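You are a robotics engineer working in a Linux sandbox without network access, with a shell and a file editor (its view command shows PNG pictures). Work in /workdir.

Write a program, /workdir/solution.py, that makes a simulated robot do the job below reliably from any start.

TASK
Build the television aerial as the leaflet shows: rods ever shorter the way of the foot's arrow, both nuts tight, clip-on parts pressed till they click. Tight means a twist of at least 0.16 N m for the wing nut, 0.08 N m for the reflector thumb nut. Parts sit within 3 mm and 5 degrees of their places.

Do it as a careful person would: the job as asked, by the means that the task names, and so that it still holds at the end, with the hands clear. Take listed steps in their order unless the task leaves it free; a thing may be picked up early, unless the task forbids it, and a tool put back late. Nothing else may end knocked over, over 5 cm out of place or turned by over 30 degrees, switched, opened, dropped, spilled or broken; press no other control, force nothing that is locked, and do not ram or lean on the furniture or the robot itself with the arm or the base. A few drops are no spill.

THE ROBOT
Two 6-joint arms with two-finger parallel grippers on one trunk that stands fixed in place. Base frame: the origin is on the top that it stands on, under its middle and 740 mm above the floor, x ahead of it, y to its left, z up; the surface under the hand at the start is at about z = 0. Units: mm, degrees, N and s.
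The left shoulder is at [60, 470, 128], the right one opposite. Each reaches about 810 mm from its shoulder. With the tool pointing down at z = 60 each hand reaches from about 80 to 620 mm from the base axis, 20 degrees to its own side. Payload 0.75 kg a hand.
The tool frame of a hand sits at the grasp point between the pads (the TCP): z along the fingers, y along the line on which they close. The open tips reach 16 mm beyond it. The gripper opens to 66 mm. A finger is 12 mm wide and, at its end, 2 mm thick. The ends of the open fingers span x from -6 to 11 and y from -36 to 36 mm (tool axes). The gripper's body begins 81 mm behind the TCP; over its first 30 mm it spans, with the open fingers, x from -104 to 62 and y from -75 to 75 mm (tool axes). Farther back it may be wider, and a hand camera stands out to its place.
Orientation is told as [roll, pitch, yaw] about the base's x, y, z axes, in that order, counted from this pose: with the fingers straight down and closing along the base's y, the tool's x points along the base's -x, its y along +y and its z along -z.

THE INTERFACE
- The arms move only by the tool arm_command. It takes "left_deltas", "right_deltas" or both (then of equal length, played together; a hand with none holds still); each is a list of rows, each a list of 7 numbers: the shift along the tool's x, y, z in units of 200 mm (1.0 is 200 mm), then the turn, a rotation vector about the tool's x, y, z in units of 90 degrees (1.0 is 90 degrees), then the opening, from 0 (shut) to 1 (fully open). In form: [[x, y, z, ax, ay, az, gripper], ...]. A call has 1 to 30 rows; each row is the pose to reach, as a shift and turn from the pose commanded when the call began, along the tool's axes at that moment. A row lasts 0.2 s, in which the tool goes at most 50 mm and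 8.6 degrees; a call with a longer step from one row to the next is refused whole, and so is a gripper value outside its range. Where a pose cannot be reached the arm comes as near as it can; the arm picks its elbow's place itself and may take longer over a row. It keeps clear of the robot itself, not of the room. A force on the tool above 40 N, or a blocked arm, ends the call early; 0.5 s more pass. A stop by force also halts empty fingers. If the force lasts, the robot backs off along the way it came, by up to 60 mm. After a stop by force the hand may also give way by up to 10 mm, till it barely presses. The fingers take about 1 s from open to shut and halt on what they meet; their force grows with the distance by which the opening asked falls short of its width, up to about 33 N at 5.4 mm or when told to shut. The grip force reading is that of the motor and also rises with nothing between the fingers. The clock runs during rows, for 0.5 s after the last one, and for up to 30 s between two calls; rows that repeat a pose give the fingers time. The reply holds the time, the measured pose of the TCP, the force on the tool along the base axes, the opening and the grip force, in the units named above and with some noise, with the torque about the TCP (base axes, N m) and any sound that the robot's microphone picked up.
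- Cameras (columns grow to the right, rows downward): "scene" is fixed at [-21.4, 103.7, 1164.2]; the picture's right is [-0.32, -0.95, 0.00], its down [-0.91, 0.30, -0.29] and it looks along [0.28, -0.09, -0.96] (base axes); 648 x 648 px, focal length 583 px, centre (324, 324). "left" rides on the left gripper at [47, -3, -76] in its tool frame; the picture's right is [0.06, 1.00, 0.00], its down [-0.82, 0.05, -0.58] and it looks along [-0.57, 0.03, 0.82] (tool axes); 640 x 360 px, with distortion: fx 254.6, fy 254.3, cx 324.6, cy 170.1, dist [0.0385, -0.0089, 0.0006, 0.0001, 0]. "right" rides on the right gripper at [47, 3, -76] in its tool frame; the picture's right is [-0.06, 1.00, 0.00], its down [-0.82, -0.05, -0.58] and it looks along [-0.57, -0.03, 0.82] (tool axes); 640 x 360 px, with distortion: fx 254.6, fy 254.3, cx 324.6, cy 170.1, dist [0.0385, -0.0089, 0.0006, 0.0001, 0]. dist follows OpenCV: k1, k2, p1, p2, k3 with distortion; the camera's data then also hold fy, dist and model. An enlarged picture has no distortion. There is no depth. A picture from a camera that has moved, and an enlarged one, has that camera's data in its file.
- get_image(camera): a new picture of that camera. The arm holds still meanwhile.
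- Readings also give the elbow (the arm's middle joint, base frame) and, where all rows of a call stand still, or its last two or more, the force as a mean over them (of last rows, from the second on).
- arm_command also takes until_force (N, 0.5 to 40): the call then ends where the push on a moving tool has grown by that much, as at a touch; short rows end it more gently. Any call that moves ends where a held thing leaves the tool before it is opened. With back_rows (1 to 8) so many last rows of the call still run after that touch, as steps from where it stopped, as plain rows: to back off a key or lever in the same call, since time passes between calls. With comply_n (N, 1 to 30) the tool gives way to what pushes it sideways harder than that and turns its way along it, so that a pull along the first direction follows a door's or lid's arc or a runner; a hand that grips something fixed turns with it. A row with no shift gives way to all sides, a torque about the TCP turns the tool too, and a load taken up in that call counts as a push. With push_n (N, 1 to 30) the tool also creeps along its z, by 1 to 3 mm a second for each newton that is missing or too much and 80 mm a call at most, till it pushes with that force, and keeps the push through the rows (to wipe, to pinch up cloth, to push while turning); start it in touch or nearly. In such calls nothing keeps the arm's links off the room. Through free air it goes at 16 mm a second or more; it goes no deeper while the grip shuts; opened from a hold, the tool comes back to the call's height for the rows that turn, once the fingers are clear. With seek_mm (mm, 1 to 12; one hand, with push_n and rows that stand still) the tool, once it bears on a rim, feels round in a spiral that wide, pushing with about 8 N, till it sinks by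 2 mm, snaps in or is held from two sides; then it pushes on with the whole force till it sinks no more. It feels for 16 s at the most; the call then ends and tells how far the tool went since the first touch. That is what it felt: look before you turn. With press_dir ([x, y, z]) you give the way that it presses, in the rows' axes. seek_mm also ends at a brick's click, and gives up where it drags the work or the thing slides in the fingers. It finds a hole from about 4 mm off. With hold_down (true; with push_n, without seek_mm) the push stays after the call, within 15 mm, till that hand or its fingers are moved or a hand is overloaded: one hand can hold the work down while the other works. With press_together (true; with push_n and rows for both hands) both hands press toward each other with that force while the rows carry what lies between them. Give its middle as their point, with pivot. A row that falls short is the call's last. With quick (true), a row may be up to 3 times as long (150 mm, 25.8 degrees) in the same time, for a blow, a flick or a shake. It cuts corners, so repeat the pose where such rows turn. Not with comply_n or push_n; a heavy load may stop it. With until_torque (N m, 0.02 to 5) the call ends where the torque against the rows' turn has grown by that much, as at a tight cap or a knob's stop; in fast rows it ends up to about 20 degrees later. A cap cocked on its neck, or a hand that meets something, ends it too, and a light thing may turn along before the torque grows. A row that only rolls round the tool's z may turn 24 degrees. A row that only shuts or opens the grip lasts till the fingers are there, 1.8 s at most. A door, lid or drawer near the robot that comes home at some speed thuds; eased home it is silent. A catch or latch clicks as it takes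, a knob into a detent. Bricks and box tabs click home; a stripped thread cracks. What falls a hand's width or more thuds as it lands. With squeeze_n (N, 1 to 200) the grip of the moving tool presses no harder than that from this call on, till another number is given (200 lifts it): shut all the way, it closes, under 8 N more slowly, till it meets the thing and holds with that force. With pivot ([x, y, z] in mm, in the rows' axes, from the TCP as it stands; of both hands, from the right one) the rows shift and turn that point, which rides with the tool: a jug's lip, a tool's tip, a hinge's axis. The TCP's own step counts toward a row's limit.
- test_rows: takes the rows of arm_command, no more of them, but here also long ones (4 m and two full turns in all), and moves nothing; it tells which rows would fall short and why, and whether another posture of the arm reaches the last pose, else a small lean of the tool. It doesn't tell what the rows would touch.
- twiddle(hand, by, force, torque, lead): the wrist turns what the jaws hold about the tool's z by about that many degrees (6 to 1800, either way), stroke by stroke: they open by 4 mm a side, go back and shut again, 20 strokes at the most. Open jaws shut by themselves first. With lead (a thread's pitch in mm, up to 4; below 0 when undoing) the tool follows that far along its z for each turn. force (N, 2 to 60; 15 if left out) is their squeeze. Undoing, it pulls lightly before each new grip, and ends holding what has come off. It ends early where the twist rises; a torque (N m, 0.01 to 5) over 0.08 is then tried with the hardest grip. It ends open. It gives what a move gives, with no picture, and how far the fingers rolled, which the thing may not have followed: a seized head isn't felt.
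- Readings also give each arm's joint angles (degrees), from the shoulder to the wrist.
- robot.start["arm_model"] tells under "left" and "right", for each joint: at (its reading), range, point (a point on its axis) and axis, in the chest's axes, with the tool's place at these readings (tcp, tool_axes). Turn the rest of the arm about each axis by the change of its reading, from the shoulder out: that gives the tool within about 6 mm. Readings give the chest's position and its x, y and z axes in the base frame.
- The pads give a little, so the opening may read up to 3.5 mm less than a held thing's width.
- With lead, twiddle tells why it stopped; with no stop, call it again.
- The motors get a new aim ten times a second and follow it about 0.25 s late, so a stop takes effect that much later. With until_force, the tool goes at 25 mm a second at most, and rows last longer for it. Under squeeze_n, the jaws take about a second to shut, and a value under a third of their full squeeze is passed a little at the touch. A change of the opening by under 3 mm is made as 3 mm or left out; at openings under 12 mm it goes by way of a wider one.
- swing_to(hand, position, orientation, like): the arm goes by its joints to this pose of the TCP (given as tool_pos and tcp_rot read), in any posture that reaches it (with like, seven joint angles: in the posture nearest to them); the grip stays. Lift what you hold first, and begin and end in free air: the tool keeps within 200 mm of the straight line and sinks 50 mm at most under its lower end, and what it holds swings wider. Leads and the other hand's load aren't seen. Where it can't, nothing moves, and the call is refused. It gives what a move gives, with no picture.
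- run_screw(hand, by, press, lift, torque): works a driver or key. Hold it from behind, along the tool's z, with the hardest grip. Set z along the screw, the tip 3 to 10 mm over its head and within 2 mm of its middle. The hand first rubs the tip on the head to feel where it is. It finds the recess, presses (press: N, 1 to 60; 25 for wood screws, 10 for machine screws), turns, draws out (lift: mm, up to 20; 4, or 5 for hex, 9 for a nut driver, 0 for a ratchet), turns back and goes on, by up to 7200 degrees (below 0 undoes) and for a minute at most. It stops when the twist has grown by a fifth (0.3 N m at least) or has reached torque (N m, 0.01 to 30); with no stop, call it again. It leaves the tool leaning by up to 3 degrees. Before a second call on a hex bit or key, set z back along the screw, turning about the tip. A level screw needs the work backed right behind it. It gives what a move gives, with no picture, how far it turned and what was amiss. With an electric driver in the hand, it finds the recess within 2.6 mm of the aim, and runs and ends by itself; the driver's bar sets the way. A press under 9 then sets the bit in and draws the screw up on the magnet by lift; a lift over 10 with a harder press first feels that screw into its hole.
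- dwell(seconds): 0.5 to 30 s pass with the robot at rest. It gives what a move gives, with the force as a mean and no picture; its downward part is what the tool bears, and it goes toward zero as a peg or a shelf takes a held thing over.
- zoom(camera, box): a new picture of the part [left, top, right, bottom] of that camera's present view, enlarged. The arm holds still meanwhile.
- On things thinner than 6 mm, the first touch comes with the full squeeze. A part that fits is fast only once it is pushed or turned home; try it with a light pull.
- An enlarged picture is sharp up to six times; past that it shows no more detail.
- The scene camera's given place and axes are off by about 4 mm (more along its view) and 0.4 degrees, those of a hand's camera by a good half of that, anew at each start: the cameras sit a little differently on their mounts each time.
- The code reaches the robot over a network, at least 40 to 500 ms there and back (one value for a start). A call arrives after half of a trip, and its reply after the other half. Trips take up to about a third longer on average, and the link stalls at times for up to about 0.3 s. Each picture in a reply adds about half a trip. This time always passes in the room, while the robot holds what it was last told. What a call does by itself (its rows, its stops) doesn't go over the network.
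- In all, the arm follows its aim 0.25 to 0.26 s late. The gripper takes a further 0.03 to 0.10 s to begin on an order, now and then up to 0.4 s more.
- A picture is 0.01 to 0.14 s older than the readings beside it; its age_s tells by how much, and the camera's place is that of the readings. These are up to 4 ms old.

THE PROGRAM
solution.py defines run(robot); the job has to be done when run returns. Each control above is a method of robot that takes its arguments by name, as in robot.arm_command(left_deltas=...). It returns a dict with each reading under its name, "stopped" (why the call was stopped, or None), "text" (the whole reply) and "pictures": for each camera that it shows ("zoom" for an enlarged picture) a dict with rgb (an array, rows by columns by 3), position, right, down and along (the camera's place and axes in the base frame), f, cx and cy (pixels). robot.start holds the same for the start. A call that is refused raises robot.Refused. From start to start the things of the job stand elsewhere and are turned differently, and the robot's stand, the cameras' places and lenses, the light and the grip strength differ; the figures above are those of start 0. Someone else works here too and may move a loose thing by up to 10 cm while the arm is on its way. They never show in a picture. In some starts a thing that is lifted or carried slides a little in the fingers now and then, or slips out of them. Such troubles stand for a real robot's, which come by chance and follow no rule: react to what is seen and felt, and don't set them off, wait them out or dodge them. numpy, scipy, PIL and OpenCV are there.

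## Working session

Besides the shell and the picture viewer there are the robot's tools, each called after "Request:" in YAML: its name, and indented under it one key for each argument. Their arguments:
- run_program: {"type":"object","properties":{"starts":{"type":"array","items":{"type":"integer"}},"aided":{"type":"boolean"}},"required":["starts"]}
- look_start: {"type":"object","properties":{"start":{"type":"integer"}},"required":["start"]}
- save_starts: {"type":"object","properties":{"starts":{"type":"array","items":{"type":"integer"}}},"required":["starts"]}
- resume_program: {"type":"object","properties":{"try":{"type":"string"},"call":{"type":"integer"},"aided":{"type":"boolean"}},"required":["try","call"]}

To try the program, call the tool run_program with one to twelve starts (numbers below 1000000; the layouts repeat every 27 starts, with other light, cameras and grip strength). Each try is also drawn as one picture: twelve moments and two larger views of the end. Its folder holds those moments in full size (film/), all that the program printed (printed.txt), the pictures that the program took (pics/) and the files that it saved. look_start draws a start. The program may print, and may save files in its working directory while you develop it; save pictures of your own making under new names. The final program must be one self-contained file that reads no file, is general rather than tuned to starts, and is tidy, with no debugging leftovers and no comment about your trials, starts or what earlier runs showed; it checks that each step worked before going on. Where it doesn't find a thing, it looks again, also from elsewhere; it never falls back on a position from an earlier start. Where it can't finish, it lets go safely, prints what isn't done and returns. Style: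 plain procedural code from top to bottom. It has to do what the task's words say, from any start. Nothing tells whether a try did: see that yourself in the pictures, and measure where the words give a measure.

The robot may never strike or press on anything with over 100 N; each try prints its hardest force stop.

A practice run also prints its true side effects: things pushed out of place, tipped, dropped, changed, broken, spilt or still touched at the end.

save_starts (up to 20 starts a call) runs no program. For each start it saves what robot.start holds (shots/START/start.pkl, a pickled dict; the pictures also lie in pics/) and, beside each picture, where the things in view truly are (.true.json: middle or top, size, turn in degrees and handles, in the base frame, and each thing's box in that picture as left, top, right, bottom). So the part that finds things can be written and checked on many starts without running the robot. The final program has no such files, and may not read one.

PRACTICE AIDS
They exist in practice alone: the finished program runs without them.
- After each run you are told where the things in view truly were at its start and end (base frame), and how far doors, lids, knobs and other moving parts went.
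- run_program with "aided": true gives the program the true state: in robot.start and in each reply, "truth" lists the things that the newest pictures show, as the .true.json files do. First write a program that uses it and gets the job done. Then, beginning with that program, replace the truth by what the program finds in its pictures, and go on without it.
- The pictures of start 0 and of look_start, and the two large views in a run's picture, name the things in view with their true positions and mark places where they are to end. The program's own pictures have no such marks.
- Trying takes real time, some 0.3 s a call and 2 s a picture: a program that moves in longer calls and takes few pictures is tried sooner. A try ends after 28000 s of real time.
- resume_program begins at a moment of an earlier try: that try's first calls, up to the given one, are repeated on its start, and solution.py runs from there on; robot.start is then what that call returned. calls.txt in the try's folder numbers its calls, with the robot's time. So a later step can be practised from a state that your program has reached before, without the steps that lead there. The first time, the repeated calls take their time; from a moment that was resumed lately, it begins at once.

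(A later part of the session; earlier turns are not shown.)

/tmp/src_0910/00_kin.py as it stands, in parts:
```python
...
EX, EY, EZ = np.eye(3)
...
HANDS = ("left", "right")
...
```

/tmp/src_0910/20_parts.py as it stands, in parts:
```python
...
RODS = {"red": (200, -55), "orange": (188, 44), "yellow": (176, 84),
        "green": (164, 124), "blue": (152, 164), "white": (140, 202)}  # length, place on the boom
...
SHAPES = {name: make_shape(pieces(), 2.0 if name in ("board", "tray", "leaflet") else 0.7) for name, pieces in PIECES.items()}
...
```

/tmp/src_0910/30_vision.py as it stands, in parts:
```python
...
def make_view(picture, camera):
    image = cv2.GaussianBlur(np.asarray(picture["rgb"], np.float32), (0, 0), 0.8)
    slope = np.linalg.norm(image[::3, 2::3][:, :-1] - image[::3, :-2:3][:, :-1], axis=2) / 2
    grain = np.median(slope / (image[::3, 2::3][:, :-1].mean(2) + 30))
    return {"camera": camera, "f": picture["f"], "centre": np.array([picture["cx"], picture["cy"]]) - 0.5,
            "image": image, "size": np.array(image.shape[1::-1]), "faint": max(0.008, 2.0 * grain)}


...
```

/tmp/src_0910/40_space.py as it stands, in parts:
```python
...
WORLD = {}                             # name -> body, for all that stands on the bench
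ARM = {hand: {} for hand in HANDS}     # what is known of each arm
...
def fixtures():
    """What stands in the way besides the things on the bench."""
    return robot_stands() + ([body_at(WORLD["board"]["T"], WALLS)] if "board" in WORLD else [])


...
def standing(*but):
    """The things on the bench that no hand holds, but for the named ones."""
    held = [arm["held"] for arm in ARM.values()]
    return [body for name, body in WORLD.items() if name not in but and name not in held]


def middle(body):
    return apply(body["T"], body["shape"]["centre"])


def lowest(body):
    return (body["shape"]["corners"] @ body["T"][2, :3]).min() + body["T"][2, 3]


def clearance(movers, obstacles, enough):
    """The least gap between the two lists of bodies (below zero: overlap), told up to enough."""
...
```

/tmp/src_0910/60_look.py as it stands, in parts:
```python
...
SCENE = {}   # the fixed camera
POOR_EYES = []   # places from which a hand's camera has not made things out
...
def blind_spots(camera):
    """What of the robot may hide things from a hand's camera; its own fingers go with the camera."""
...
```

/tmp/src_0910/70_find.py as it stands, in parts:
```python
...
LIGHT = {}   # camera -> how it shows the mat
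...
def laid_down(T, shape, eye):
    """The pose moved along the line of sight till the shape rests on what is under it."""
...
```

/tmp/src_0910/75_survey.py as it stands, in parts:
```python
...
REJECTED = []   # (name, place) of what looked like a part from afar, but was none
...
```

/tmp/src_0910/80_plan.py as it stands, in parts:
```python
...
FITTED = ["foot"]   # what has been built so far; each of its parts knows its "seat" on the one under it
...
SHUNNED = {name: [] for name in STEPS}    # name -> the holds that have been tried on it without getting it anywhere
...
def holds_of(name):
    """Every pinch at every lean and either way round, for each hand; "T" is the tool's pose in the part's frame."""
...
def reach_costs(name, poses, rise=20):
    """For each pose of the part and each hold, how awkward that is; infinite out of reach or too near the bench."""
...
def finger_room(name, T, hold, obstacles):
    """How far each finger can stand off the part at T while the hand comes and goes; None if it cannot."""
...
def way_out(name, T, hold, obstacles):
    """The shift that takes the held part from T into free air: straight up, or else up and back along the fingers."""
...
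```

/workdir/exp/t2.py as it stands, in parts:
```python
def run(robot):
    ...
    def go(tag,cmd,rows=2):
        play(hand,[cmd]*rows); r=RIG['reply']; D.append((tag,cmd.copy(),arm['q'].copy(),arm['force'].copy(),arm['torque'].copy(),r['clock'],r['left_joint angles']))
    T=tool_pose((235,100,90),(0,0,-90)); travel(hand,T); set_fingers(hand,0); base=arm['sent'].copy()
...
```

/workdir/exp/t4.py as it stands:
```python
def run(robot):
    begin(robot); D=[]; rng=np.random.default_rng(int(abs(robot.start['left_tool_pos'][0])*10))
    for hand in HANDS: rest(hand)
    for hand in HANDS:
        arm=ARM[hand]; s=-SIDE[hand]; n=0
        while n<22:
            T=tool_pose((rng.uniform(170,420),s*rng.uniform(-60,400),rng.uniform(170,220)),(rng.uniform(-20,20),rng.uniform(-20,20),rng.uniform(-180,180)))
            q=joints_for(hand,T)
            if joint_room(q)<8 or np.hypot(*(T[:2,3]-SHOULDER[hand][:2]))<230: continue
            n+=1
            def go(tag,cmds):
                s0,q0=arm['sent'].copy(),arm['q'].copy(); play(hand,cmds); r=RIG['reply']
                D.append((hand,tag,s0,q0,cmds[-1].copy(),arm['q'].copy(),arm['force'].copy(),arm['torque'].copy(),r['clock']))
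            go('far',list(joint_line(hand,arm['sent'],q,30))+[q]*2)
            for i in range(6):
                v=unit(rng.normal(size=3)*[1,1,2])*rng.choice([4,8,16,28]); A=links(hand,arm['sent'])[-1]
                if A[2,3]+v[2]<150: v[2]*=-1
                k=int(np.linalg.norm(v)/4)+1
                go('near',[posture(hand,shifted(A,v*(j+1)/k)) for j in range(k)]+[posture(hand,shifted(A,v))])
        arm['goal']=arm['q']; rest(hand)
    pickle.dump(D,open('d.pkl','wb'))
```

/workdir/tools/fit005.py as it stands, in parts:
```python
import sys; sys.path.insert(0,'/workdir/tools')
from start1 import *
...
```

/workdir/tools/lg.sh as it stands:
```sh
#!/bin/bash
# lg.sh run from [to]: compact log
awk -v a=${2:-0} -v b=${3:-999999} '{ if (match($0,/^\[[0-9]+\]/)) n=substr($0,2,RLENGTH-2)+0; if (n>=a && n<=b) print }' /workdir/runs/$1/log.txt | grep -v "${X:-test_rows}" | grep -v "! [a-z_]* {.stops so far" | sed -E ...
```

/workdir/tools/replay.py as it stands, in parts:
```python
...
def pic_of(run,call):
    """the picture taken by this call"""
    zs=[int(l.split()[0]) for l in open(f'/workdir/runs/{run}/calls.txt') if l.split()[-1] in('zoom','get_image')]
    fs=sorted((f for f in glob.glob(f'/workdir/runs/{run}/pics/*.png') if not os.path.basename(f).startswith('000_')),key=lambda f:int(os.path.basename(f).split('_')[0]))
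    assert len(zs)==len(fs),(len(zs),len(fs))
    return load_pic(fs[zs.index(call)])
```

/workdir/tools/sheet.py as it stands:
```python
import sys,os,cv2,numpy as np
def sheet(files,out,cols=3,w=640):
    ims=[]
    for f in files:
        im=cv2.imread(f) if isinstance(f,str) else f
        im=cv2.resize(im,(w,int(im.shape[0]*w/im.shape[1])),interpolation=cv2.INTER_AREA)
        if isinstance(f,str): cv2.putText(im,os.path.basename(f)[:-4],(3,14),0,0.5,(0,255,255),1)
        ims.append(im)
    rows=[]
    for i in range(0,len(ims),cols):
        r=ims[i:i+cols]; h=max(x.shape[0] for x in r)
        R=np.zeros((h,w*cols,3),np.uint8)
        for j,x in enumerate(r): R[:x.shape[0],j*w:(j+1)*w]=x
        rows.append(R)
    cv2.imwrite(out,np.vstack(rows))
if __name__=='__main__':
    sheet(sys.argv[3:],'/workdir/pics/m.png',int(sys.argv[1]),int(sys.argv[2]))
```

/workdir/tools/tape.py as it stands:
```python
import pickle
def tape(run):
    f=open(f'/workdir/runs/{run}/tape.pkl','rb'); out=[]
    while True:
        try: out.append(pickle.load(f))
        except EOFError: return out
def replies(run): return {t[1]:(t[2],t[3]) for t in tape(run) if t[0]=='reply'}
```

View /workdir/pics/m.png

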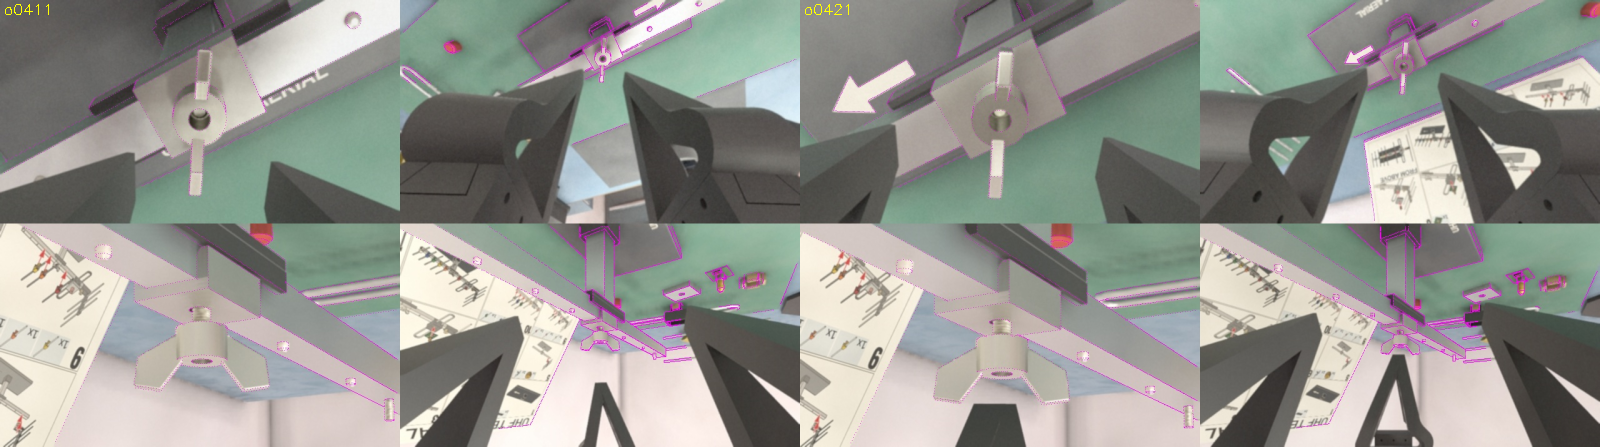

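```bash
cd /workdir && for s in 4 15 3 10 12; do echo "== $s"; awk '/turn_nut thumb/{p=1} /do_step dipole/{exit} p' runs/042_start$s/log.txt | grep -E "twist|turn_nut|SEAT|< reach" | sed -E 's/ +/ /g; s/0\.//g' | cut -c1-150; done
```

```text
== 4
[989] > turn_nut thumb nut 2283.02 80 80 12 inf
[1004] < reach_part left
[1077] twist 06 08 08 06 11 08 05 10 07 07 07 08 06 05 01 10 06 07 pad [364.3 206 143.1] 16.1
[1119] twist 06 05 02 08 06 02 06 02 02 08 08 pad [364.2 205 142.4]
[1121] < turn_nut 08
[1125] SEAT thumb nut False [-46 -05 -12] [-38 24 - ] 82
[1125] > turn_nut thumb nut 360 24 24 200 18
[1139] < reach_part left
[1198] twist 26 10 18 16 16 13 14 14 10 12 13 16 13 15 11 15 pad [364. 199.2 143.8]
[1200] < turn_nut 15
[1204] SEAT thumb nut False [-2 03 -26] [-08 14 - ] 84
== 15
[669] > turn_nut thumb nut 2336.02 80 80 12 inf
[684] < reach_part left
[764] twist 10 05 08 07 10 05 08 09 08 10 05 11 05 08 07 06 05 08 pad [363.9 201.7 143.8] 16.0
[822] twist 11 11 06 08 06 06 05 06 08 07 09 15 pad [364.4 203. 142.2]
[824] < turn_nut 09
[828] SEAT thumb nut False [-44 -09 -06] [-93 2 - ] 85
[828] > turn_nut thumb nut 360 24 24 200 18
[841] < reach_part left
[851] twist 08 19 31 pad [365. 202.4 142.2]
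[853] < turn_nut 19
[857] SEAT thumb nut False [-03 07 -24] [-14 09 - ] 85
== 3
[669] > turn_nut thumb nut 2303.9 80 80 12 inf
[684] < reach_part left
[760] twist 08 -01 05 09 03 05 09 06 07 03 07 07 05 07 06 03 09 06 pad [371.1 203.3 145. ] 15.0
[803] twist 04 03 05 09 09 07 02 07 05 05 14 pad [379 201.8 145.1]
[805] < turn_nut 07
[809] SEAT thumb nut False [-16 -19 -33] [-62 93 -01] 90
[809] > turn_nut thumb nut 360 24 24 200 18
[818] < reach_part left
[869] twist 18 18 14 10 11 04 02 03 08 14 15 19 30 pad [374 202.4 143.6]
[871] < turn_nut 19
[875] SEAT thumb nut False [ 13 -03 -27] [-2 28 - ] 83
== 10
[1761] > turn_nut thumb nut 2379.96 80 80 12 inf
[1776] < reach_part left
[1853] twist 06 07 05 06 08 03 07 05 06 05 03 06 10 05 06 07 03 05 pad [371.9 193.3 145.2] 15.0
[1901] twist 09 06 08 04 00 09 07 06 05 08 13 11 pad [371.9 192.9 145.4]
[1903] < turn_nut 11
[1907] SEAT thumb nut False [-49 -32 -26] [-95 1.07 -01] 92
[1907] > turn_nut thumb nut 360 24 24 200 18
[1918] < reach_part left
[1973] twist 18 19 11 16 15 09 07 05 04 02 08 08 15 20 33 pad [372.2 195.3 142.9]
[1975] < turn_nut 2
[1979] SEAT thumb nut False [ 2 -01 -24] [-37 15 - ] 85
== 12
[675] > turn_nut thumb nut 2225.54 80 80 12 inf
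[685] < reach_part left
[761] twist 09 08 06 04 06 10 09 07 07 06 06 09 09 08 05 09 04 06 pad [366.5 203.1 144.4] 16.0
[804] twist 12 06 07 09 09 09 02 08 05 09 pad [368.4 202.4 143.6]
[806] < turn_nut 09
[810] SEAT thumb nut False [-21 -18 -22] [-6 44 - ] 89
[810] > turn_nut thumb nut 360 24 24 200 18
[819] < reach_part left
[841] twist 08 11 03 14 26 29 pad [367.7 201.9 143.1]
[843] < turn_nut 26
[847] SEAT thumb nut False [ 17 03 -27] [-22 18 - ] 84
```

```bash
cd /workdir && W=210 tools/lg.sh 042_start3 150 173 | grep -v checkpoint | tail -12; echo; W=210 tools/lg.sh 042_start3 1130 1420 | grep -E "plan|FAILED|put_aside|> do_step" | head -24; echo; W=210 tools/lg.sh 042_start11 1100 1260 | grep -E "plan|FAILED|put_aside|> do_step|inspect|recogn" | head -24
```

```text
[159] observe Q0.85 right d[ 0.09 -1.58 0.41]/0.4 clamp:0.85x666 moved [3.2 0.24 3.62]/0.4
[159] < inspect True
[160] > plan clamp True
[161] < plan leg(right w22/34 at [ 270. -425. 15.] lean 30 up 0.9 out 40 q23 -> right w22/34 at [370. 34. 133.] lean 20 up 1.0 out 1 q28 last True)
[161] > pick_up clamp right w22/34 at [ 270. -425. 15.] lean 30 up 0.9 out 40 q23
[165] observe Q0.99 right d[-0.42 0.33 -1.02]/0.1 clamp:0.99x360 moved [-1.76 -0.06 -2.14]/1.3
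[167] settle 1 calls, miss [-0.43 1.31 -0.79] 0.2 bias [ 0.07 -0.03 0.02 -0.15 -0.05 0.08] F [-1.1 0.4 1. ]
[173] settle 6 calls, miss [-1.12 0.05 -3.04] 0.8 bias [ 0.07 -0.03 0.02 -0.15 -0.05 0.08] F [-3.3 -1.9 8.9]
[173] < pick_up TROUBLE the fingers do not get to the clamp
[173] < do_step TROUBLE the fingers do not get to the clamp
[173] FAILED clamp the fingers do not get to the clamp
[173] > let_go right 37.6

[1282] < put_aside TROUBLE there is no way to take the yellow
[1282] FAILED red there is no way to take the yellow
[1282] > do_step red 1
[1300] > put_aside green ('red',)
[1305] > plan green False
[1306] < plan leg(right w14/26 at [ 389. -292. 20.] lean 0 up 1.0 out 40 q45 -> right w14/26 at [140. -15. 12.] lean 0 up 1.0 out 40 q29 last True)
[1336] > put_aside blue ('red',)
[1341] > plan blue False
[1342] < plan leg(right w14/26 at [ 388. -361. 20.] lean 0 up 1.0 out 40 q44 -> right w14/26 at [215. 0. 20.] lean 0 up 1.0 out 40 q36 last True)
[1375] > put_aside yellow ('red',)
[1381] > plan yellow False
[1382] < plan leg(right w14/26 at [ 389. -396. 20.] lean 0 up 1.0 out 40 q43 -> right w14/26 at [110. -15. 12.] lean 0 up 1.0 out 40 q26 last True)
[1415] > put_aside white ('red',)
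[1420] > plan white False
[1420] < plan leg(right w14/26 at [ 388. -257. 20.] lean 10 up 1.0 out 56 q48 -> right w14/26 at [260. 0. 20.] lean 10 up 1.0 out 40 q37 last True)

[1115] > do_step red 0
[1115] > inspect red
[1121] recognise red {'score': 1.15, 'support': 0.9, 'colour': 0.68, 'shown': 1.0} off [1.3 0.3]
[1121] < inspect True
[1121] > plan red True
[1121] < plan leg(right w14/26 at [ 397. -538. 20.] lean 1 up 1.0 out 40 q42 -> right w14/26 at [ 379. -122. 133.] lean 0 up 1.0 out 1 q39 last True)
[1161] > do_step orange 0
[1161] > inspect orange
[1167] recognise orange {'score': 1.04, 'support': 0.91, 'colour': 0.53, 'shown': 0.97} off [0.6 1.7]
[1167] < inspect True
[1167] > plan orange True
[1170] FAILED orange there is no way to take the orange
[1170] > do_step orange 1
[1181] > inspect orange
[1186] recognise orange {'score': 1.24, 'support': 0.96, 'colour': 0.85, 'shown': 1.0} off [3.1 1.3]
[1186] < inspect True
[1186] > plan orange True
[1186] < plan leg(right w14/22 at [ 397. -432. 20.] lean 10 up 1.0 out 40 q50 -> right w14/26 at [ 378. -221. 133.] lean 10 up 1.0 out 1 q39 last True)
[1225] > do_step yellow 0
[1225] > inspect yellow
[1231] recognise yellow {'score': 1.26, 'support': 0.94, 'colour': 0.88, 'shown': 1.0} off [1.8 1.9]
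[1231] < inspect True
[1231] > plan yellow True
[1231] < plan leg(right w14/26 at [ 398. -609. 20.] lean 1 up 1.0 out 40 q44 -> right w14/26 at [ 377. -260. 133.] lean 0 up 1.0 out 1 q25 last True)
```

```bash
cd /workdir && cat > /tmp/a.py <<'E'
import sys,re; sys.path.insert(0,'/workdir/tools')
from tape import *
import numpy as np
from scipy.spatial.transform import Rotation
np.set_printoptions(precision=2,suppress=True,linewidth=200)
for s,a,b in ((3,818,870),(4,1139,1199),(15,841,852)):
    R=replies(f'042_start{s}'); prev=None; print('==',s)
    for k in range(a,b):
        n,r=R[k]
        if r and 'left_tool_pos' in r and r['left_grip_width']<19:
            M=Rotation.from_euler('xyz',r['left_tcp_rot'],degrees=True).as_matrix()@np.diag([-1,1,-1.]); t=np.array(r['left_ft_torque']); f=np.array(r['left_wrist_force'])
            if prev and prev[0]==k-1: print(k,np.array(r['left_tool_pos']),'q6',prev[1],'>',r['left_joint angles'][-1],'w',prev[4],r['left_grip_width'],'y_z',round(prev[3],2),round(M[2,1],2),'lean',round(np.degrees(np.arccos(-M[2,2]))),'F',f,'T',prev[2],'>',t,'tool',round(-t@M[:,2],2))
            prev=(k,r['left_joint angles'][-1],t,M[2,1],r['left_grip_width'])
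E
python /tmp/a.py
```

```text
== 3
820 [367.1 201.  159.4] q6 -33.7 > -56.1 w 14.8 14.1 y_z -0.02 -0.08 lean 10 F [-0.7 -1.  -0.5] T [-0.08 -0.07 -0.03] > [-0.04 -0.3   0.14] tool 0.18
824 [367.3 201.  159.5] q6 -33.9 > -56.2 w 14.8 14.1 y_z -0.02 -0.08 lean 10 F [-0.5 -1.2  0.1] T [ 0.1   0.15 -0.02] > [ 0.04 -0.2   0.15] tool 0.18
828 [367.1 201.5 159.8] q6 -33.7 > -56.2 w 14.8 14.1 y_z -0.02 -0.08 lean 10 F [-0.6 -0.8 -0.6] T [ 0.08  0.09 -0.02] > [-0.02 -0.16  0.12] tool 0.14
832 [367.2 201.7 159.8] q6 -33.9 > -56.4 w 14.8 14.1 y_z -0.02 -0.08 lean 10 F [ 0.5 -1.1  0.2] T [0.09 0.17 0.  ] > [ 0.09 -0.08  0.09] tool 0.11
836 [366.9 201.5 160.1] q6 -33.8 > -56.8 w 14.8 14.1 y_z -0.02 -0.09 lean 10 F [-0.4  1.   1.1] T [0.08 0.19 0.01] > [-0.02 -0.28  0.07] tool 0.11
840 [366.9 200.3 159.8] q6 -33.9 > -56.8 w 14.8 14.2 y_z -0.02 -0.08 lean 9 F [ 1.3 -1.9 -0.1] T [ 0.06  0.2  -0.03] > [-0.06 -0.19  0.02] tool 0.05
844 [366.6 200.7 159.8] q6 -33.7 > -57.2 w 14.8 14.2 y_z -0.01 -0.08 lean 9 F [ 0.1 -0.2  0.7] T [0.08 0.24 0.01] > [-0.04 -0.21 -0.01] tool 0.02
848 [366.7 201.7 159.9] q6 -33.9 > -57.1 w 14.8 14.4 y_z -0.02 -0.09 lean 10 F [-0.8  0.  -0.1] T [ 0.06  0.08 -0.05] > [ 0.03 -0.24  0.  ] tool 0.04
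852 [367.1 201.4 160. ] q6 -33.7 > -56.7 w 14.6 14.6 y_z -0.02 -0.08 lean 10 F [-1.4  1.7 -0.5] T [-0.07 -0.08  0.03] > [-0.03 -0.26  0.05] tool 0.09
857 [367.1 201.9 158.8] q6 -33.7 > -56.5 w 14.6 14.8 y_z -0.02 -0.09 lean 10 F [0.4 0.3 0.5] T [0.02 0.01 0.  ] > [ 0.01 -0.23  0.11] tool 0.15
861 [367.3 202.1 158.8] q6 -33.9 > -56.2 w 14.4 14.8 y_z -0.02 -0.09 lean 10 F [ 1.6 -2.5  1.6] T [0.11 0.15 0.04] > [ 0.14 -0.1   0.14] tool 0.16
865 [366.9 201.5 158.8] q6 -33.7 > -56.1 w 14.2 14.8 y_z -0.02 -0.09 lean 10 F [-0.3  0.4 -0.5] T [0.09 0.19 0.03] > [-0.14 -0.24  0.16] tool 0.19
869 [368.  201.9 158.9] q6 -33.7 > -43.2 w 14.1 14.2 y_z -0.02 -0.05 lean 10 F [ 2.5 -2.   1.8] T [0.11 0.19 0.01] > [0.1  0.06 0.31] tool 0.3
== 4
1141 [364.3 188.6 154.7] q6 -31.6 > -53.7 w 14.0 14.0 y_z 0.07 0.01 lean 9 F [-2.1  1.6 -0.5] T [-0.04  0.   -0.01] > [-0.07 -0.43  0.2 ] tool 0.26
1145 [365.  188.4 155.6] q6 -31.5 > -42.5 w 14.8 14.5 y_z 0.08 0.05 lean 9 F [-0.1 -0.9  0.7] T [-0.11 -0.05 -0.05] > [-0.04 -0.01  0.1 ] tool 0.1
1146 [364.  187.8 155.6] q6 -42.5 > -53.8 w 14.5 14.0 y_z 0.05 0.02 lean 9 F [0.  0.  0.3] T [-0.04 -0.01  0.1 ] > [-0.06 -0.28  0.14] tool 0.18
1150 [364.  187.5 155.6] q6 -31.5 > -53.7 w 14.8 14.0 y_z 0.08 0.02 lean 9 F [-1.6  0.3 -0.7] T [0.18 0.18 0.  ] > [-0.1  -0.3   0.12] tool 0.17
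1154 [364.1 187.6 155.9] q6 -31.4 > -53.9 w 14.8 14.0 y_z 0.08 0.02 lean 9 F [-1.7  0.  -0.5] T [ 0.04 -0.06  0.02] > [-0.08 -0.23  0.13] tool 0.16
1158 [364.  187.  156.2] q6 -31.3 > -53.9 w 14.8 14.0 y_z 0.08 0.02 lean 8 F [-1.9  0.6  0. ] T [ 0.08  0.19 -0.03] > [-0.09 -0.26  0.1 ] tool 0.14
1162 [363.9 186.9 156.5] q6 -31.5 > -54.1 w 14.8 14.0 y_z 0.08 0.02 lean 8 F [-1.6  0.1 -0.4] T [-0.07  0.   -0.04] > [-0.09 -0.27  0.11] tool 0.15
1166 [363.8 187.  156.5] q6 -31.4 > -54.0 w 14.8 14.0 y_z 0.08 0.02 lean 8 F [ 0.5 -0.7 -0.4] T [-0.03  0.03  0.01] > [-0.02 -0.27  0.11] tool 0.15
1170 [364.  187.1 156.5] q6 -31.8 > -54.0 w 14.8 14.0 y_z 0.08 0.02 lean 8 F [ 1.7 -3.5  3.1] T [-0.07  0.01 -0.04] > [ 0.03 -0.08  0.09] tool 0.1
1174 [364.1 187.5 156.7] q6 -31.6 > -54.0 w 14.8 14.0 y_z 0.08 0.02 lean 8 F [-1.5 -0.5 -0.4] T [-0.09 -0.13 -0.05] > [-0.08 -0.19  0.1 ] tool 0.13
1178 [364.  187.1 156.5] q6 -31.7 > -54.2 w 14.8 14.0 y_z 0.08 0.02 lean 8 F [-0.6 -0.2  0.4] T [ 0.03  0.23 -0.01] > [-0.05 -0.22  0.1 ] tool 0.13
1182 [364.1 187.6 157. ] q6 -31.5 > -54.1 w 14.8 14.0 y_z 0.08 0.02 lean 9 F [ 0.2 -1.  -0.3] T [-0.07 -0.05 -0.08] > [ 0.09 -0.05  0.15] tool 0.15
1186 [364.1 187.6 156.8] q6 -31.5 > -54.1 w 14.8 14.0 y_z 0.08 0.02 lean 8 F [-1.5  1.  -0.1] T [-0.07  0.   -0.05] > [-0.03 -0.17  0.11] tool 0.13
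1190 [364.  187.3 156.6] q6 -31.5 > -54.2 w 14.8 14.0 y_z 0.08 0.02 lean 8 F [-0.9  0.4 -1.2] T [-0.03  0.   -0.07] > [-0.11 -0.25  0.12] tool 0.16
1194 [364.1 187.6 156.9] q6 -31.5 > -54.3 w 14.8 14.0 y_z 0.08 0.02 lean 8 F [-0.2 -2.   0.4] T [-0.1   0.    0.02] > [-0.01 -0.22  0.08] tool 0.11
1198 [363.8 187.2 156.8] q6 -31.5 > -54.4 w 14.8 14.0 y_z 0.08 0.02 lean 8 F [-0.6 -0.3  0. ] T [ 0.    0.04 -0.03] > [-0.09 -0.25  0.12] tool 0.16
== 15
843 [361.  194.6 156.6] q6 -30.5 > -53.5 w 15.0 14.5 y_z -0.02 -0.06 lean 6 F [ 1.7 -2.2 -0.3] T [-0.09 -0.09  0.02] > [-0.08 -0.1   0.07] tool 0.07
847 [361.  194.6 157. ] q6 -30.7 > -53.0 w 14.5 15.0 y_z -0.02 -0.06 lean 6 F [-1.   0.5  0.1] T [-0.04  0.05  0.  ] > [-0.01 -0.26  0.16] tool 0.18
851 [361.8 195.3 156.6] q6 -30.8 > -40.3 w 14.0 14.0 y_z -0.02 -0.04 lean 6 F [-0.4  1.5  0.3] T [-0.01  0.1  -0.03] > [-0.13 -0.16  0.29] tool 0.3
```

```bash
cd /workdir && cat tools/replay.py | head -40; cat tools/dev.py | head -20
```

```text
from dev import *
def load_ck(path):
    d = pickle.load(open(path, "rb"))
    WORLD.clear(); WORLD.update({k: dict(v, shape=SHAPES[k]) for k, v in d["world"].items()})
    for h in HANDS: ARM[h].clear(); ARM[h].update(d["arm"][h])
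    SCENE.update(d["scene"]); LIGHT.update(d["light"]); REJECTED[:] = d["rejected"]; FITTED[:] = d["fitted"]
def load_pic(f):
    j=json.load(open(f[:-4]+'.json')); j['rgb']=cv2.imread(f)[...,::-1]; return j
COL={'mast':(0,255,255),'foot':(0,255,0),'boom':(255,0,255)}
def big(view,box,k,bodies=None,gamma=0.55):
    x0,y0,x1,y1=box
    im=(255*(np.clip(view['image'][y0:y1,x0:x1,::-1],0,255)/255.)**gamma).astype(np.uint8)
    im=cv2.resize(im,None,fx=k,fy=k,interpolation=cv2.INTER_CUBIC)
    for n,b in WORLD.items():
        if bodies is not None and n not in bodies or not shows(view,b): continue
        for u,v in outline(view,b,list(WORLD.values()),3000)[1]:
            cv2.circle(im,(int((u-x0+.5)*k),int((v-y0+.5)*k)),1,COL.get(n,(0,0,255)),-1)
    return im

def pic_of(run,call):
    """the picture taken by this call"""
    zs=[int(l.split()[0]) for l in open(f'/workdir/runs/{run}/calls.txt') if l.split()[-1] in('zoom','get_image')]
    fs=sorted((f for f in glob.glob(f'/workdir/runs/{run}/pics/*.png') if not os.path.basename(f).startswith('000_')),key=lambda f:int(os.path.basename(f).split('_')[0]))
    assert len(zs)==len(fs),(len(zs),len(fs))
    return load_pic(fs[zs.index(call)])
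import sys,os,json,pickle,glob,time
sys.path.insert(0,'/workdir/tools')
from sheet import sheet
DIMS=json.load(open('/workdir/dims.json')) if os.path.exists('/workdir/dims.json') else {}
USED={}
def P(name,v):
    v=DIMS.get(name,v); USED[name]=v; return v
for _f in sorted(glob.glob('/workdir/src/*.py')): exec(compile(open(_f).read(),_f,'exec'))
np.set_printoptions(precision=2,suppress=True,linewidth=200)
def draw(view,bodies,others=(),gamma=0.7,most=1500):
    im=(255*(np.clip(view['image'][...,::-1],0,255)/255.)**gamma).astype(np.uint8).copy()
    for b in bodies:
        i,px,n,d=outline(view,b,list(bodies)+list(others),most)
        for u,v in np.round(px).astype(int): im[v,u]=(255,0,255)
    return im
```

```bash
cd /workdir && cat >> tools/replay.py <<'E'

from tape import tape, replies
def load_state(d):
    WORLD.clear(); WORLD.update({k: dict(v, shape=SHAPES[k]) for k, v in d["world"].items()})
    for h in HANDS: ARM[h].clear(); ARM[h].update(d["arm"][h])
    SCENE.update(d["scene"]); LIGHT.update(d["light"]); REJECTED[:] = d["rejected"]; FITTED[:] = d["fitted"]; POOR_EYES[:] = d["poor"]; SHUNNED.update(d["shunned"])
def at_enter(run,n,fn):
    t=[t for t in tape(run) if t[0]=='enter' and t[1]<=n and t[2]==fn][-1]; load_state(t[4]); return t[3]
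def at_observe(run,n,k=0):
    ts=[t for t in tape(run) if t[0]=='observe' and t[1]==n]; t=ts[k]; load_state(t[5]); cams={}; views=[]
    for call,c in t[2]:
        cam=cams.setdefault(c['hand'],dict(c)); views.append(dict(make_view(pic_of(run,call),cam),blind=blind_spots(cam)))
    return views,t[3],t[4]
import dev
def no_guard(): dev.guard_allows=lambda *a: True
E
cat > /tmp/a.py <<'E'
import sys; sys.path.insert(0,'/workdir/tools')
from replay import *
no_guard()
for run,n in (('042_start11',1167),('042_start3',1282)):
    a=at_enter(run,n,'plan'); name=a[0]; print(run,a)
    for r in RODS: print(r,middle(WORLD[r]),WORLD[r]['T'][:3,1],WORLD[r]['T'][:3,2], lowest(WORLD[r]))
    obst=standing(name)+fixtures(); T=WORLD[name]['T']; costs=reach_costs(name,T[None])[0]
    for i in np.argsort(costs)[:4]:
        h=holds_of(name)[i]; print(costs[i],h['hand'],h['width'],finger_room(name,T,h,obst),way_out(name,T,h,obst),{k:round(c,1) for k,b in WORLD.items() if k!=name and (c:=clearance([WORLD[name]],[b],5))<5})
E
python /tmp/a.py; grep -A3 "^\[1167\] > plan" runs/042_start11/log.txt | cut -c1-200
```

```text
042_start11 ('orange', True)
red [ 379.02 -122.3   133.45] [ 1.   -0.01 -0.01] [0.01 0.01 1.  ] 120.85299521501126
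orange [ 395.56 -430.83   18.18] [-1.   -0.01  0.02] [0.02 0.02 1.  ] 5.437373572600478
yellow [ 397.4  -607.72   21.91] [-1.  0.  0.] [ 0. -0.  1.] 9.465170314096357
green [ 397.5  -502.52   21.31] [-1.    0.01  0.01] [0.01 0.01 1.  ] 8.764798461158783
blue [ 397.32 -572.57   21.87] [-1.  0.  0.] [0. 0. 1.] 9.398420370328315
white [ 260.93 -466.44   16.53] [-1.    0.06 -0.  ] [0.06 1.   0.05] 8.960324608568211
0.058441403592049246 right 14 None None {'board': np.float64(-2.6)}
0.2117169661247948 right 14 None None {'board': np.float64(-2.6)}
0.26124124954844685 right 14 None [ 0.  0. 40.] {'board': np.float64(-2.6)}
0.42052577084535714 right 14 None None {'board': np.float64(-2.6)}
042_start3 ('yellow', False)
red [ 411.24 -331.44   17.95] [-0.02  1.    0.  ] [1.   0.02 0.  ] 10.902139930700173
orange [ 388.79 -221.47   20.87] [-1.    0.01 -0.01] [-0.01  0.    1.  ] 8.352643304654583
yellow [ 386.42 -394.42   21.45] [ 0.98  0.03 -0.17] [-0.17  0.12 -0.98] -4.387728651327407
green [ 388.3  -291.74   21.27] [-1.  0. -0.] [-0.    0.01  1.  ] 8.81382436567946
blue [ 388.2  -361.73   21.01] [-1.    0.01 -0.01] [-0.01  0.    1.  ] 8.435080696651264
white [ 388.52 -256.62   21.14] [-1.    0.01 -0.  ] [-0.    0.01  1.  ] 8.632678292128217
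0.4709268863626205 right 21.9 6 None {'board': np.float64(-4.0)}
0.4709268863626205 right 21.9 6 None {'board': np.float64(-4.0)}
0.4709268863626205 right 21.9 6 None {'board': np.float64(-4.0)}
0.4709268863626205 right 21.9 6 None {'board': np.float64(-4.0)}
[1167] > plan orange True
[1168]    ! test_rows {'right hand would fall short': 'row 8, 9, 10, 11, 12 (row 8: the arm would meet the other
[1169]    ! test_rows {'right hand would fall short': 'row 7, 8, 9, 10, 11, 12 (row 7: the arm would meet the ot
[1170]    ! test_rows {'right hand would fall short': 'row 8, 9, 10, 11, 12 (row 8: the arm would meet the other
```

```bash
cd /workdir && W=200 tools/lg.sh 042_start3 1135 1282 | grep -E "inspect|recogn|observe|put_aside" | tail -14; cat > /tmp/a.py <<'E'
import sys,re; sys.path.insert(0,'/workdir/tools')
from replay import *
import collections
# lowest-vs-support after each inspect, and orientation flips, over the run
for s in (3,4,5,6,8,9,10,11,12,13,15,17):
    run=f'042_start{s}'; out=[]
    for t in tape(run):
        if t[0]=='enter' and t[2]=='plan':
            name=t[3][0]; load_state(t[4]); b=WORLD[name]
            if 'seat' in b: continue
            rise=laid_down(b['T'],b['shape'],middle(b)+EZ)[2,3]-b['T'][2,3]
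            out.append(f"{name[:3]}{-rise:+.1f}"+('U' if b['T'][2,2]<-.7 else ''))
    print(s,' '.join(out))
E
python /tmp/a.py
```

```text
[1282] < put_aside TROUBLE there is no way to take the yellow
3 mas-1.3 boo-0.7 cla+3.6 cla+2.4 win+0.7 win-0.1 lid-0.3 ref-0.3 thu+0.3 thu+0.1 dip-0.2 bal-0.2 lid-0.1 cap-0.1 yel-12.0U gre-0.1 blu+0.1 yel+0.4 whi+0.2 red+0.6 red-0.3 whi-2.1 ora-0.0 yel-0.0 gre-0.3 blu-0.1 blu-0.4 whi-0.3 whi-8.1U whi-6.3U whi-0.2
4 mas-1.9 boo-3.6 cla+0.1 win-0.1 win+0.7 win-1.0 win-1.5 win-1.3 win+0.1 win-1.6 win-2.0 win-0.8 win-1.7 win-0.2 win+0.2 ref+0.1 thu+1.4 thu+0.1 dip-0.5 bal+0.4 lid-0.1 cap-0.0 red+0.2 red-4.2 ora-0.3 yel-1.1 gre-0.5 blu-0.4 whi-0.1 whi+0.3
5 mas-3.3 mas-1.8 boo-2.0 cla+0.0 cla+0.1 win-0.1 win+0.1 ref-0.1 thu+0.4 dip-0.2 bal-0.8 lid-0.3 cap-0.3 red+0.1 gre-0.1 whi-0.0 ora-0.5 ora-0.3 yel+2.6 yel-0.2 yel+0.1 gre-0.3 blu+0.2 whi-0.4
6 mas-1.2 boo-0.8 cla+0.3 win-2.5 win+0.1U win+0.0U win+0.0U win+0.1U win+0.1U
8 mas-0.8 boo-1.0 cla+0.1 win+0.4 win+0.2 ref+0.1 thu+0.1 thu-0.0 thu+0.1 dip+0.0 bal-0.6 lid-0.3 cap-0.1 red+0.1 red-0.0 ora-0.2 yel+1.7 yel-0.2 gre+0.2 blu+0.3 blu-0.5 blu-0.2 whi-0.1
9 mas-3.3 mas-0.4 boo-0.2 cla+0.4 cla+0.2 win-0.2 win+0.0 ref+0.2 thu+2.0 dip-0.3 bal-0.4 lid-0.3 cap-0.0 cap-0.1 cap-0.1 red-2.7 red-0.0 ora+0.4 yel+1.7U yel+1.0 yel-5.7 yel-1.8 gre-2.6 blu+0.6 whi-0.3
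10 mas-0.9 boo+0.4 boo-0.4 cla+0.3 cla+0.0 win+1.1 win-0.0 win-2.0 win-0.6 win-0.8 win-1.0 win-1.7 win-1.6 win-0.6 win-1.1 win+0.1 ref-0.6 thu+0.4 thu+0.1 dip-0.5 bal-0.4 lid-0.2 cap-0.1 red+0.3 red-3.6 ora+0.2 yel+0.2 gre+0.1 blu-0.3 whi+0.5
11 mas-2.5 mas-0.9 boo+1.6 cla+0.1 win-0.4 win+0.0 ref-0.3 thu+0.5 dip-0.2 dip-0.1 bal-0.5 bal-0.1 lid-0.3 lid-0.5 cap-0.1 cap+0.0 red-0.2 ora-2.5 ora+0.4 yel+0.0 gre-0.3 blu-0.3 whi-1.1 whi+0.1 whi-0.1
12 mas-1.5 boo-1.6 cla+1.5 win+0.0 win-0.1 ref+0.2 thu+0.1 thu-0.0 dip-0.1 dip+0.2 bal-0.3 lid-0.2 lid-0.3 cap-0.1 cap-0.0 red+0.2 red-2.6 ora+0.0 yel-0.5 gre+0.0 gre-0.4 blu-0.2 whi+0.1
13 mas-0.4 boo-0.1 cla+2.4 win-0.1 win-4.6 win-1.8 win-2.1 win-2.0 win-1.9 win-1.8 win-2.3 win-1.6 win-1.4 win-1.9
15 dip-0.5 mas-0.1 boo-0.7 boo-1.9 cla+0.1 win-0.2 win+0.1 ref-0.2 thu+1.3 thu+0.1 dip-0.5 bal-0.3 lid-0.4 cap-0.2 cap-0.1 red+0.6 red-0.2 ora+0.0 yel-0.4 gre-0.5 blu-0.3 whi-8.5U whi-0.1
17 mas-1.5 boo-1.2 cla+0.1 win+0.7 win-2.3 win-2.5 win-1.3 win-2.0 win-0.4 win-0.7 win-1.4 win-1.8 win-2.1 win-1.0 win-1.1 win-1.2 win-0.4 win+0.1 ref-0.1 thu+0.2 thu+0.2 dip-0.2 bal-0.5 lid-0.3 cap-0.2 red+0.2 red-3.5 ora+0.0 yel+0.2 gre-1.2 blu-1.1 whi+0.0
```

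```bash
cd /workdir && grep -E "(inspect|recognise) (yellow|white)|observe.*(yellow|white):.*moved|put_aside|FAILED" runs/042_start3/log.txt | sed -E 's/ +/ /g' | cut -c1-170 | sed -n '1,60p' | grep -v "foot:"; grep -E "(inspect|recognise) (white)|observe.*(white):.*moved|FAILED" runs/042_start15/log.txt | sed -E 's/ +/ /g' | cut -c1-170 | grep -v foot:
```

```text
[173] FAILED clamp the fingers do not get to the clamp
[480] > put_aside lid
[1103] > put_aside yellow ('red',)
[1103] > inspect yellow
[1108] observe Q0.79 right d[-0.98 0.3 -1.24]/0.2 yellow:0.79x1500 moved [ 0.23 0.41 -0.76]/0.7
[1108] recognise yellow {'score': 1.01, 'support': 0.71, 'colour': 0.68, 'shown': 0.97} off [ 8.4 175.9]
[1108] observe Q0.68 59/67/60/68 right d[0.11 0.14 0.66]/0.1 yellow:0.68x1500 moved [ 5.95 0.49 -2.94]/6.2
[1282] < put_aside TROUBLE there is no way to take the yellow
[1282] FAILED red there is no way to take the yellow
[1300] > put_aside green ('red',)
[1336] > put_aside blue ('red',)
[1375] > put_aside yellow ('red',)
[1375] > inspect yellow
[1381] observe Q0.92 right d[-0.21 1.08 0.61]/0.3 yellow:0.92x1500 moved [-0.04 1.72 1.07]/2.8
[1381] recognise yellow {'score': 1.16, 'support': 0.87, 'colour': 0.76, 'shown': 0.95} off [1.7 3.2]
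[1381] observe Q0.90 right d[ 0.21 -0.09 -0.53]/0.0 yellow:0.90x1500 moved [-0.34 0.25 0.32]/0.3
[1387] observe Q0.99 right d[-0.86 0.66 -0.71]/0.2 yellow:0.99x1321 moved [-1.35 0.29 -0.4 ]/0.7
[1402] > inspect yellow
[1409] observe Q0.77 right d[-0.62 0.75 -0.38]/0.2 yellow:0.77x1500 moved [ 0.43 0.88 -0.13]/0.4
[1409] recognise yellow {'score': 0.98, 'support': 0.71, 'colour': 0.74, 'shown': 1.0} off [1. 1.2]
[1409] observe Q0.77 right d[0. 0.01 0. ]/0.0 yellow:0.77x1500 moved [-0.09 0.03 -0.33]/1.3
[1415] > put_aside white ('red',)
[1415] > inspect white
[1420] observe Q0.72 right d[-1.07 0.04 -0.16]/0.3 white:0.72x1500 moved [-0.22 0.19 -0.72]/0.6
[1420] recognise white {'score': 1.12, 'support': 0.92, 'colour': 0.84, 'shown': 0.96} off [1.7 8.7]
[1420] observe Q0.72 right d[-0.02 0.08 0.18]/0.0 white:0.72x1500 moved [ 0.09 -1.45 -0.68]/8.5
[1425] observe Q0.93 right d[ 0.09 -0.12 -1.05]/0.3 white:0.93x1057 moved [ 0.08 0.24 -0.11]/0.5
[1438] > inspect white
[1445] observe Q0.82 left d[-2.99 1.44 0.35]/0.0 white:0.82x1500 moved [ 0.64 0.11 -0.49]/0.2
[1445] recognise white {'score': 1.12, 'support': 0.83, 'colour': 0.84, 'shown': 1.0} off [0.7 0.5]
[1445] observe Q0.83 left d[-0.06 0.51 -0.16]/0.1 white:0.83x1500 moved [ 0.12 0.26 -0.62]/0.2
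[1534] > put_aside white
[1534] > inspect white
[1541] observe Q0.77 left d[-2.04 0.55 -0.79]/0.3 white:0.77x1500 moved [ 0.71 -0.21 -0.05]/0.6
[1541] recognise white {'score': 0.98, 'support': 0.73, 'colour': 0.81, 'shown': 1.0} off [1. 2.1]
[1541] observe Q0.73 left d[-0.47 0. -1.4 ]/0.3 white:0.73x1500 moved [ 0.59 0.38 -2.28]/1.0
[1549] observe Q0.98 left d[-0.97 -0.87 0.67]/0.2 white:0.98x1485 moved [-0.87 -0.28 1.73]/1.9
[1562] > inspect white
[1568] observe Q0.87 left d[-0.01 0.26 0.96]/0.1 white:0.87x1500 moved [ 0.75 -1.14 -0.02]/0.3
[1568] recognise white {'score': 1.19, 'support': 0.9, 'colour': 0.92, 'shown': 1.0} off [1.5 1.7]
[1568] observe Q0.87 left d[ 0.02 -0.01 -0.01]/0.0 white:0.87x1500 moved [-0.24 -0.08 -0.35]/1.4
[1614] > inspect yellow
[1623] observe Q0.79 right d[0.75 1.1 1.02]/0.3 yellow:0.79x1500 moved [-0.22 -0.02 0.18]/0.5
[1623] recognise yellow {'score': 0.86, 'support': 0.62, 'colour': 0.47, 'shown': 1.0} off [12.6 91.3]
[1623] observe Q0.46 44/43/46/39 right d[-0.9 -0.68 -2.91]/0.3 yellow:0.46x1500 moved [0.52 0.26 0.07]/1.7
[1631] observe Q0.99 right d[-0.5 0.58 -0.07]/0.3 yellow:0.99x1316 moved [ 0.36 0.3 -0. ]/0.3
[1832] > inspect white
[1838] observe Q0.85 left d[0.2 0.11 1.91]/0.1 white:0.85x1500 moved [ 0.71 0.83 -0.18]/0.3
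[1838] recognise white {'score': 1.24, 'support': 0.87, 'colour': 0.88, 'shown': 1.0} off [0.9 0.5]
[1838] observe Q0.85 left d[ 0.01 -0. 0.03]/0.0 white:0.85x1500 moved [ 0.14 0.16 -0.37]/0.3
[1845] observe Q0.82 left d[-0.05 -1.61 1.03]/0.1 white:0.82x1183 moved [-0.75 -0.17 -0.03]/0.4
[1859] > inspect white
[1869] observe Q0.68 68/68/66/68 right d[0.42 1.14 0.68]/0.6 white:0.68x1500 moved [-1.09 0.69 0.01]/1.1
[1869] recognise white {'score': 0.95, 'support': 0.52, 'colour': 0.84, 'shown': 1.0} off [ 10. 171.]
[187] FAILED boom the left arm has no free way
[1378] > inspect white
[1384] observe Q0.74 right d[-0.1 0.92 0.3 ]/0.2 white:0.74x1493 moved [-0.38 0.86 -1. ]/0.8
[1384] recognise white {'score': 1.07, 'support': 0.61, 'colour': 0.86, 'shown': 1.0} off [ 6.2 173.6]
[1384] observe Q0.68 67/67/67/68 right d[ 1.12 -0.18 -0.11]/0.0 white:0.68x1334 moved [-0.99 -0.94 -3.62]/4.6
[1402] observe Q0.46 46/32/44/30 right d[0.12 0.47 0.11]/0.6 white:0.46x1224 moved [-0.92 -0.12 -0.33]/11.2
[1402] FAILED white the white does not lie as it did
[1415] > inspect white
[1421] observe Q0.77 right d[-0.4 -0.32 0.14]/0.2 white:0.77x1499 moved [ 0.17 0.22 -0.24]/0.9
[1421] recognise white {'score': 1.01, 'support': 0.78, 'colour': 0.88, 'shown': 1.0} off [1.8 8.5]
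[1421] observe Q0.77 right d[-0.11 0.05 0.17]/0.1 white:0.77x1500 moved [ 0.07 -1.45 -0.74]/7.8
[1427] observe Q0.94 right d[-0.23 -0.08 -0.29]/0.3 white:0.94x1065 moved [-0.4 0.21 -0.16]/0.8
```

```bash
cd /workdir && f() { W=200 tools/lg.sh "$@" | grep -v "settle\|checkpoint\|recognise\|  grip"; echo; }; f 042_start9 1112 1150 | head -14; f 042_start15 170 215 | head -16;  X=zzz f 042_start17 565 570;  f 042_start17 255 566 | head -20; f 042_start9 965 990 | head
```

```text
[1115] observe Q0.93 right d[0.6 0.16 1.16]/0.3 red:0.93x1238 moved [0.62 1.62 1.54]/2.7
[1123] observe Q0.96 right d[0.01 0.32 0.27]/0.1 red:0.96x692 
[1123] grip [ 0.38 -0.19 -2.49] [1.86 0.33 0.25] width 13.3
[1126] < do_step TROUBLE the right arm has no free way
[1126] FAILED red the right arm has no free way
[1126] > put_down right right w14/19 at [ 381. -429. 19.] lean 3 up 1.0 out 40 q44
[1127] > let_go right 19.0
[1129] > do_step red 1
[1129] > take_stock
[1140] AERIAL moved [0. 0.] 0.40
[1140] > inspect red
[1146] observe Q0.91 right d[ 1.26 -0.63 1.67]/0.3 red:0.91x1500 moved [ 0.11 1.55 -0.02]/2.5
[1146] observe Q0.91 right d[ 0.09 -0.09 -0.1 ]/0.0 red:0.91x1500 moved [ 0.07 0.04 -0.1 ]/0.7
[1146] < inspect True
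[170] > plan boom True
[171] < plan leg(left w15/27 at [197. 212. 22.] lean 0 up 1.0 out 40 q35 -> left w15/27 at [365. 33. 133.] lean 0 up 1.0 out 1 q25 last True)
[171] > pick_up boom left w15/27 at [197. 212. 22.] lean 0 up 1.0 out 40 q35
[177] observe Q0.80 left d[ 3.67 -4.78 7.02]/0.8 boom:0.80x2000 moved [ 4.18 -3.63 8.05]/0.6
[184] observe Q0.87 left d[-3.07 2.17 -4.86]/0.6 boom:0.87x644 
[184] grip [-0.46 0.1 1.06] [ 0.21 0.01 -0.46] width 14.8
[187] < do_step TROUBLE the left arm has no free way
[187] FAILED boom the left arm has no free way
[187] > put_down left left w15/27 at [201. 208. 30.] lean 1 up 1.0 out 40 q37
[190] > let_go left 27
[192] > do_step boom 1
[192] > take_stock
[203] AERIAL moved [0.9 0. ] 0.42
[204] > inspect boom
[212] observe Q0.83 left d[-0.47 0.67 -0.95]/0.4 boom:0.83x2500 moved [-0.86 -1.31 -8.69]/1.7
[212] observe Q0.83 left d[-0.2 0.19 -0.44]/0.1 boom:0.83x2484 moved [ 0.06 -0.13 -0.35]/0.1
[566] < plan leg(right w14/26 at [ 191. -357. 13.] lean 29 up 0.0 out 40 q15 -> right w14/26 at [200. 8. 15.] lean 18 up 0.0 out 40 q36 last False)
[566] > pick_up wing nut right w14/26 at [ 191. -357. 13.] lean 29 up 0.0 out 40 q15
[568] ! arm_command {'right hand out of reach, approached as far as the arm can': "row 10 (row 10: the arm would meet the robot's body; short by 7.0 mm and 6.0 degrees)"}
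[568] < pick_up TROUBLE the right arm has not arrived
[568] < do_step TROUBLE the right arm has not arrived
[568] FAILED wing nut the right arm has not arrived
[568] > do_step wing nut 2
[568] > take_stock

[255] observe Q0.81 right d[-0.22 -1.55 -2.44]/0.8 wing nut:0.81x504 moved [-0.19 0.31 -1.66]/3.8
[255] < pick_up TROUBLE there is no room for the fingers at the wing nut
[255] < do_step TROUBLE there is no room for the fingers at the wing nut
[255] FAILED wing nut there is no room for the fingers at the wing nut
[255] > do_step wing nut 1
[255] > take_stock
[268] AERIAL moved [2.5 0.2] 0.34
[268] > inspect wing nut
[273] observe Q0.75 right d[ 0.93 1.12 -1.35]/0.5 wing nut:0.75x554 moved [ 0.01 1.1 -0.7 ]/4.9
[273] observe Q0.75 right d[-0.04 0. -0.71]/0.2 wing nut:0.75x548 moved [-0. 1.16 -2.37]/0.4
[273] < inspect True
[274] > plan wing nut True
[566] < plan leg(right w14/26 at [ 191. -357. 13.] lean 29 up 0.0 out 40 q15 -> right w14/26 at [200. 8. 15.] lean 18 up 0.0 out 40 q36 last False)
[566] > pick_up wing nut right w14/26 at [ 191. -357. 13.] lean 29 up 0.0 out 40 q15

[968] observe Q0.91 left d[-0.21 -0.35 0.09]/0.1 cap:0.91x478 moved [-0.61 -0.26 1.19]/2.0
[968] observe Q0.91 left d[-0.01 -0. -0. ]/0.0 cap:0.91x478 moved [-0.02 -0.01 -0.01]/0.6
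[968] < inspect True
[969] > plan cap True
[974] < plan leg(left w16/28 at [311. 389. 8.] lean 40 up 0.0 out 40 q29 -> left w16/28 at [ 200. -120. 8.] lean 40 up 1.0 out 40 q23 last False)
[974] > pick_up cap left w16/28 at [311. 389. 8.] lean 40 up 0.0 out 40 q29
[979] observe Q0.83 left d[-1.36 1.57 -1.65]/0.5 cap:0.83x444 moved [ 0.79 0.3 -0.72]/1.3
[983] < pick_up TROUBLE the cap is not in the fingers
[983] < do_step TROUBLE the cap is not in the fingers
[983] FAILED cap the cap is not in the fingers
```

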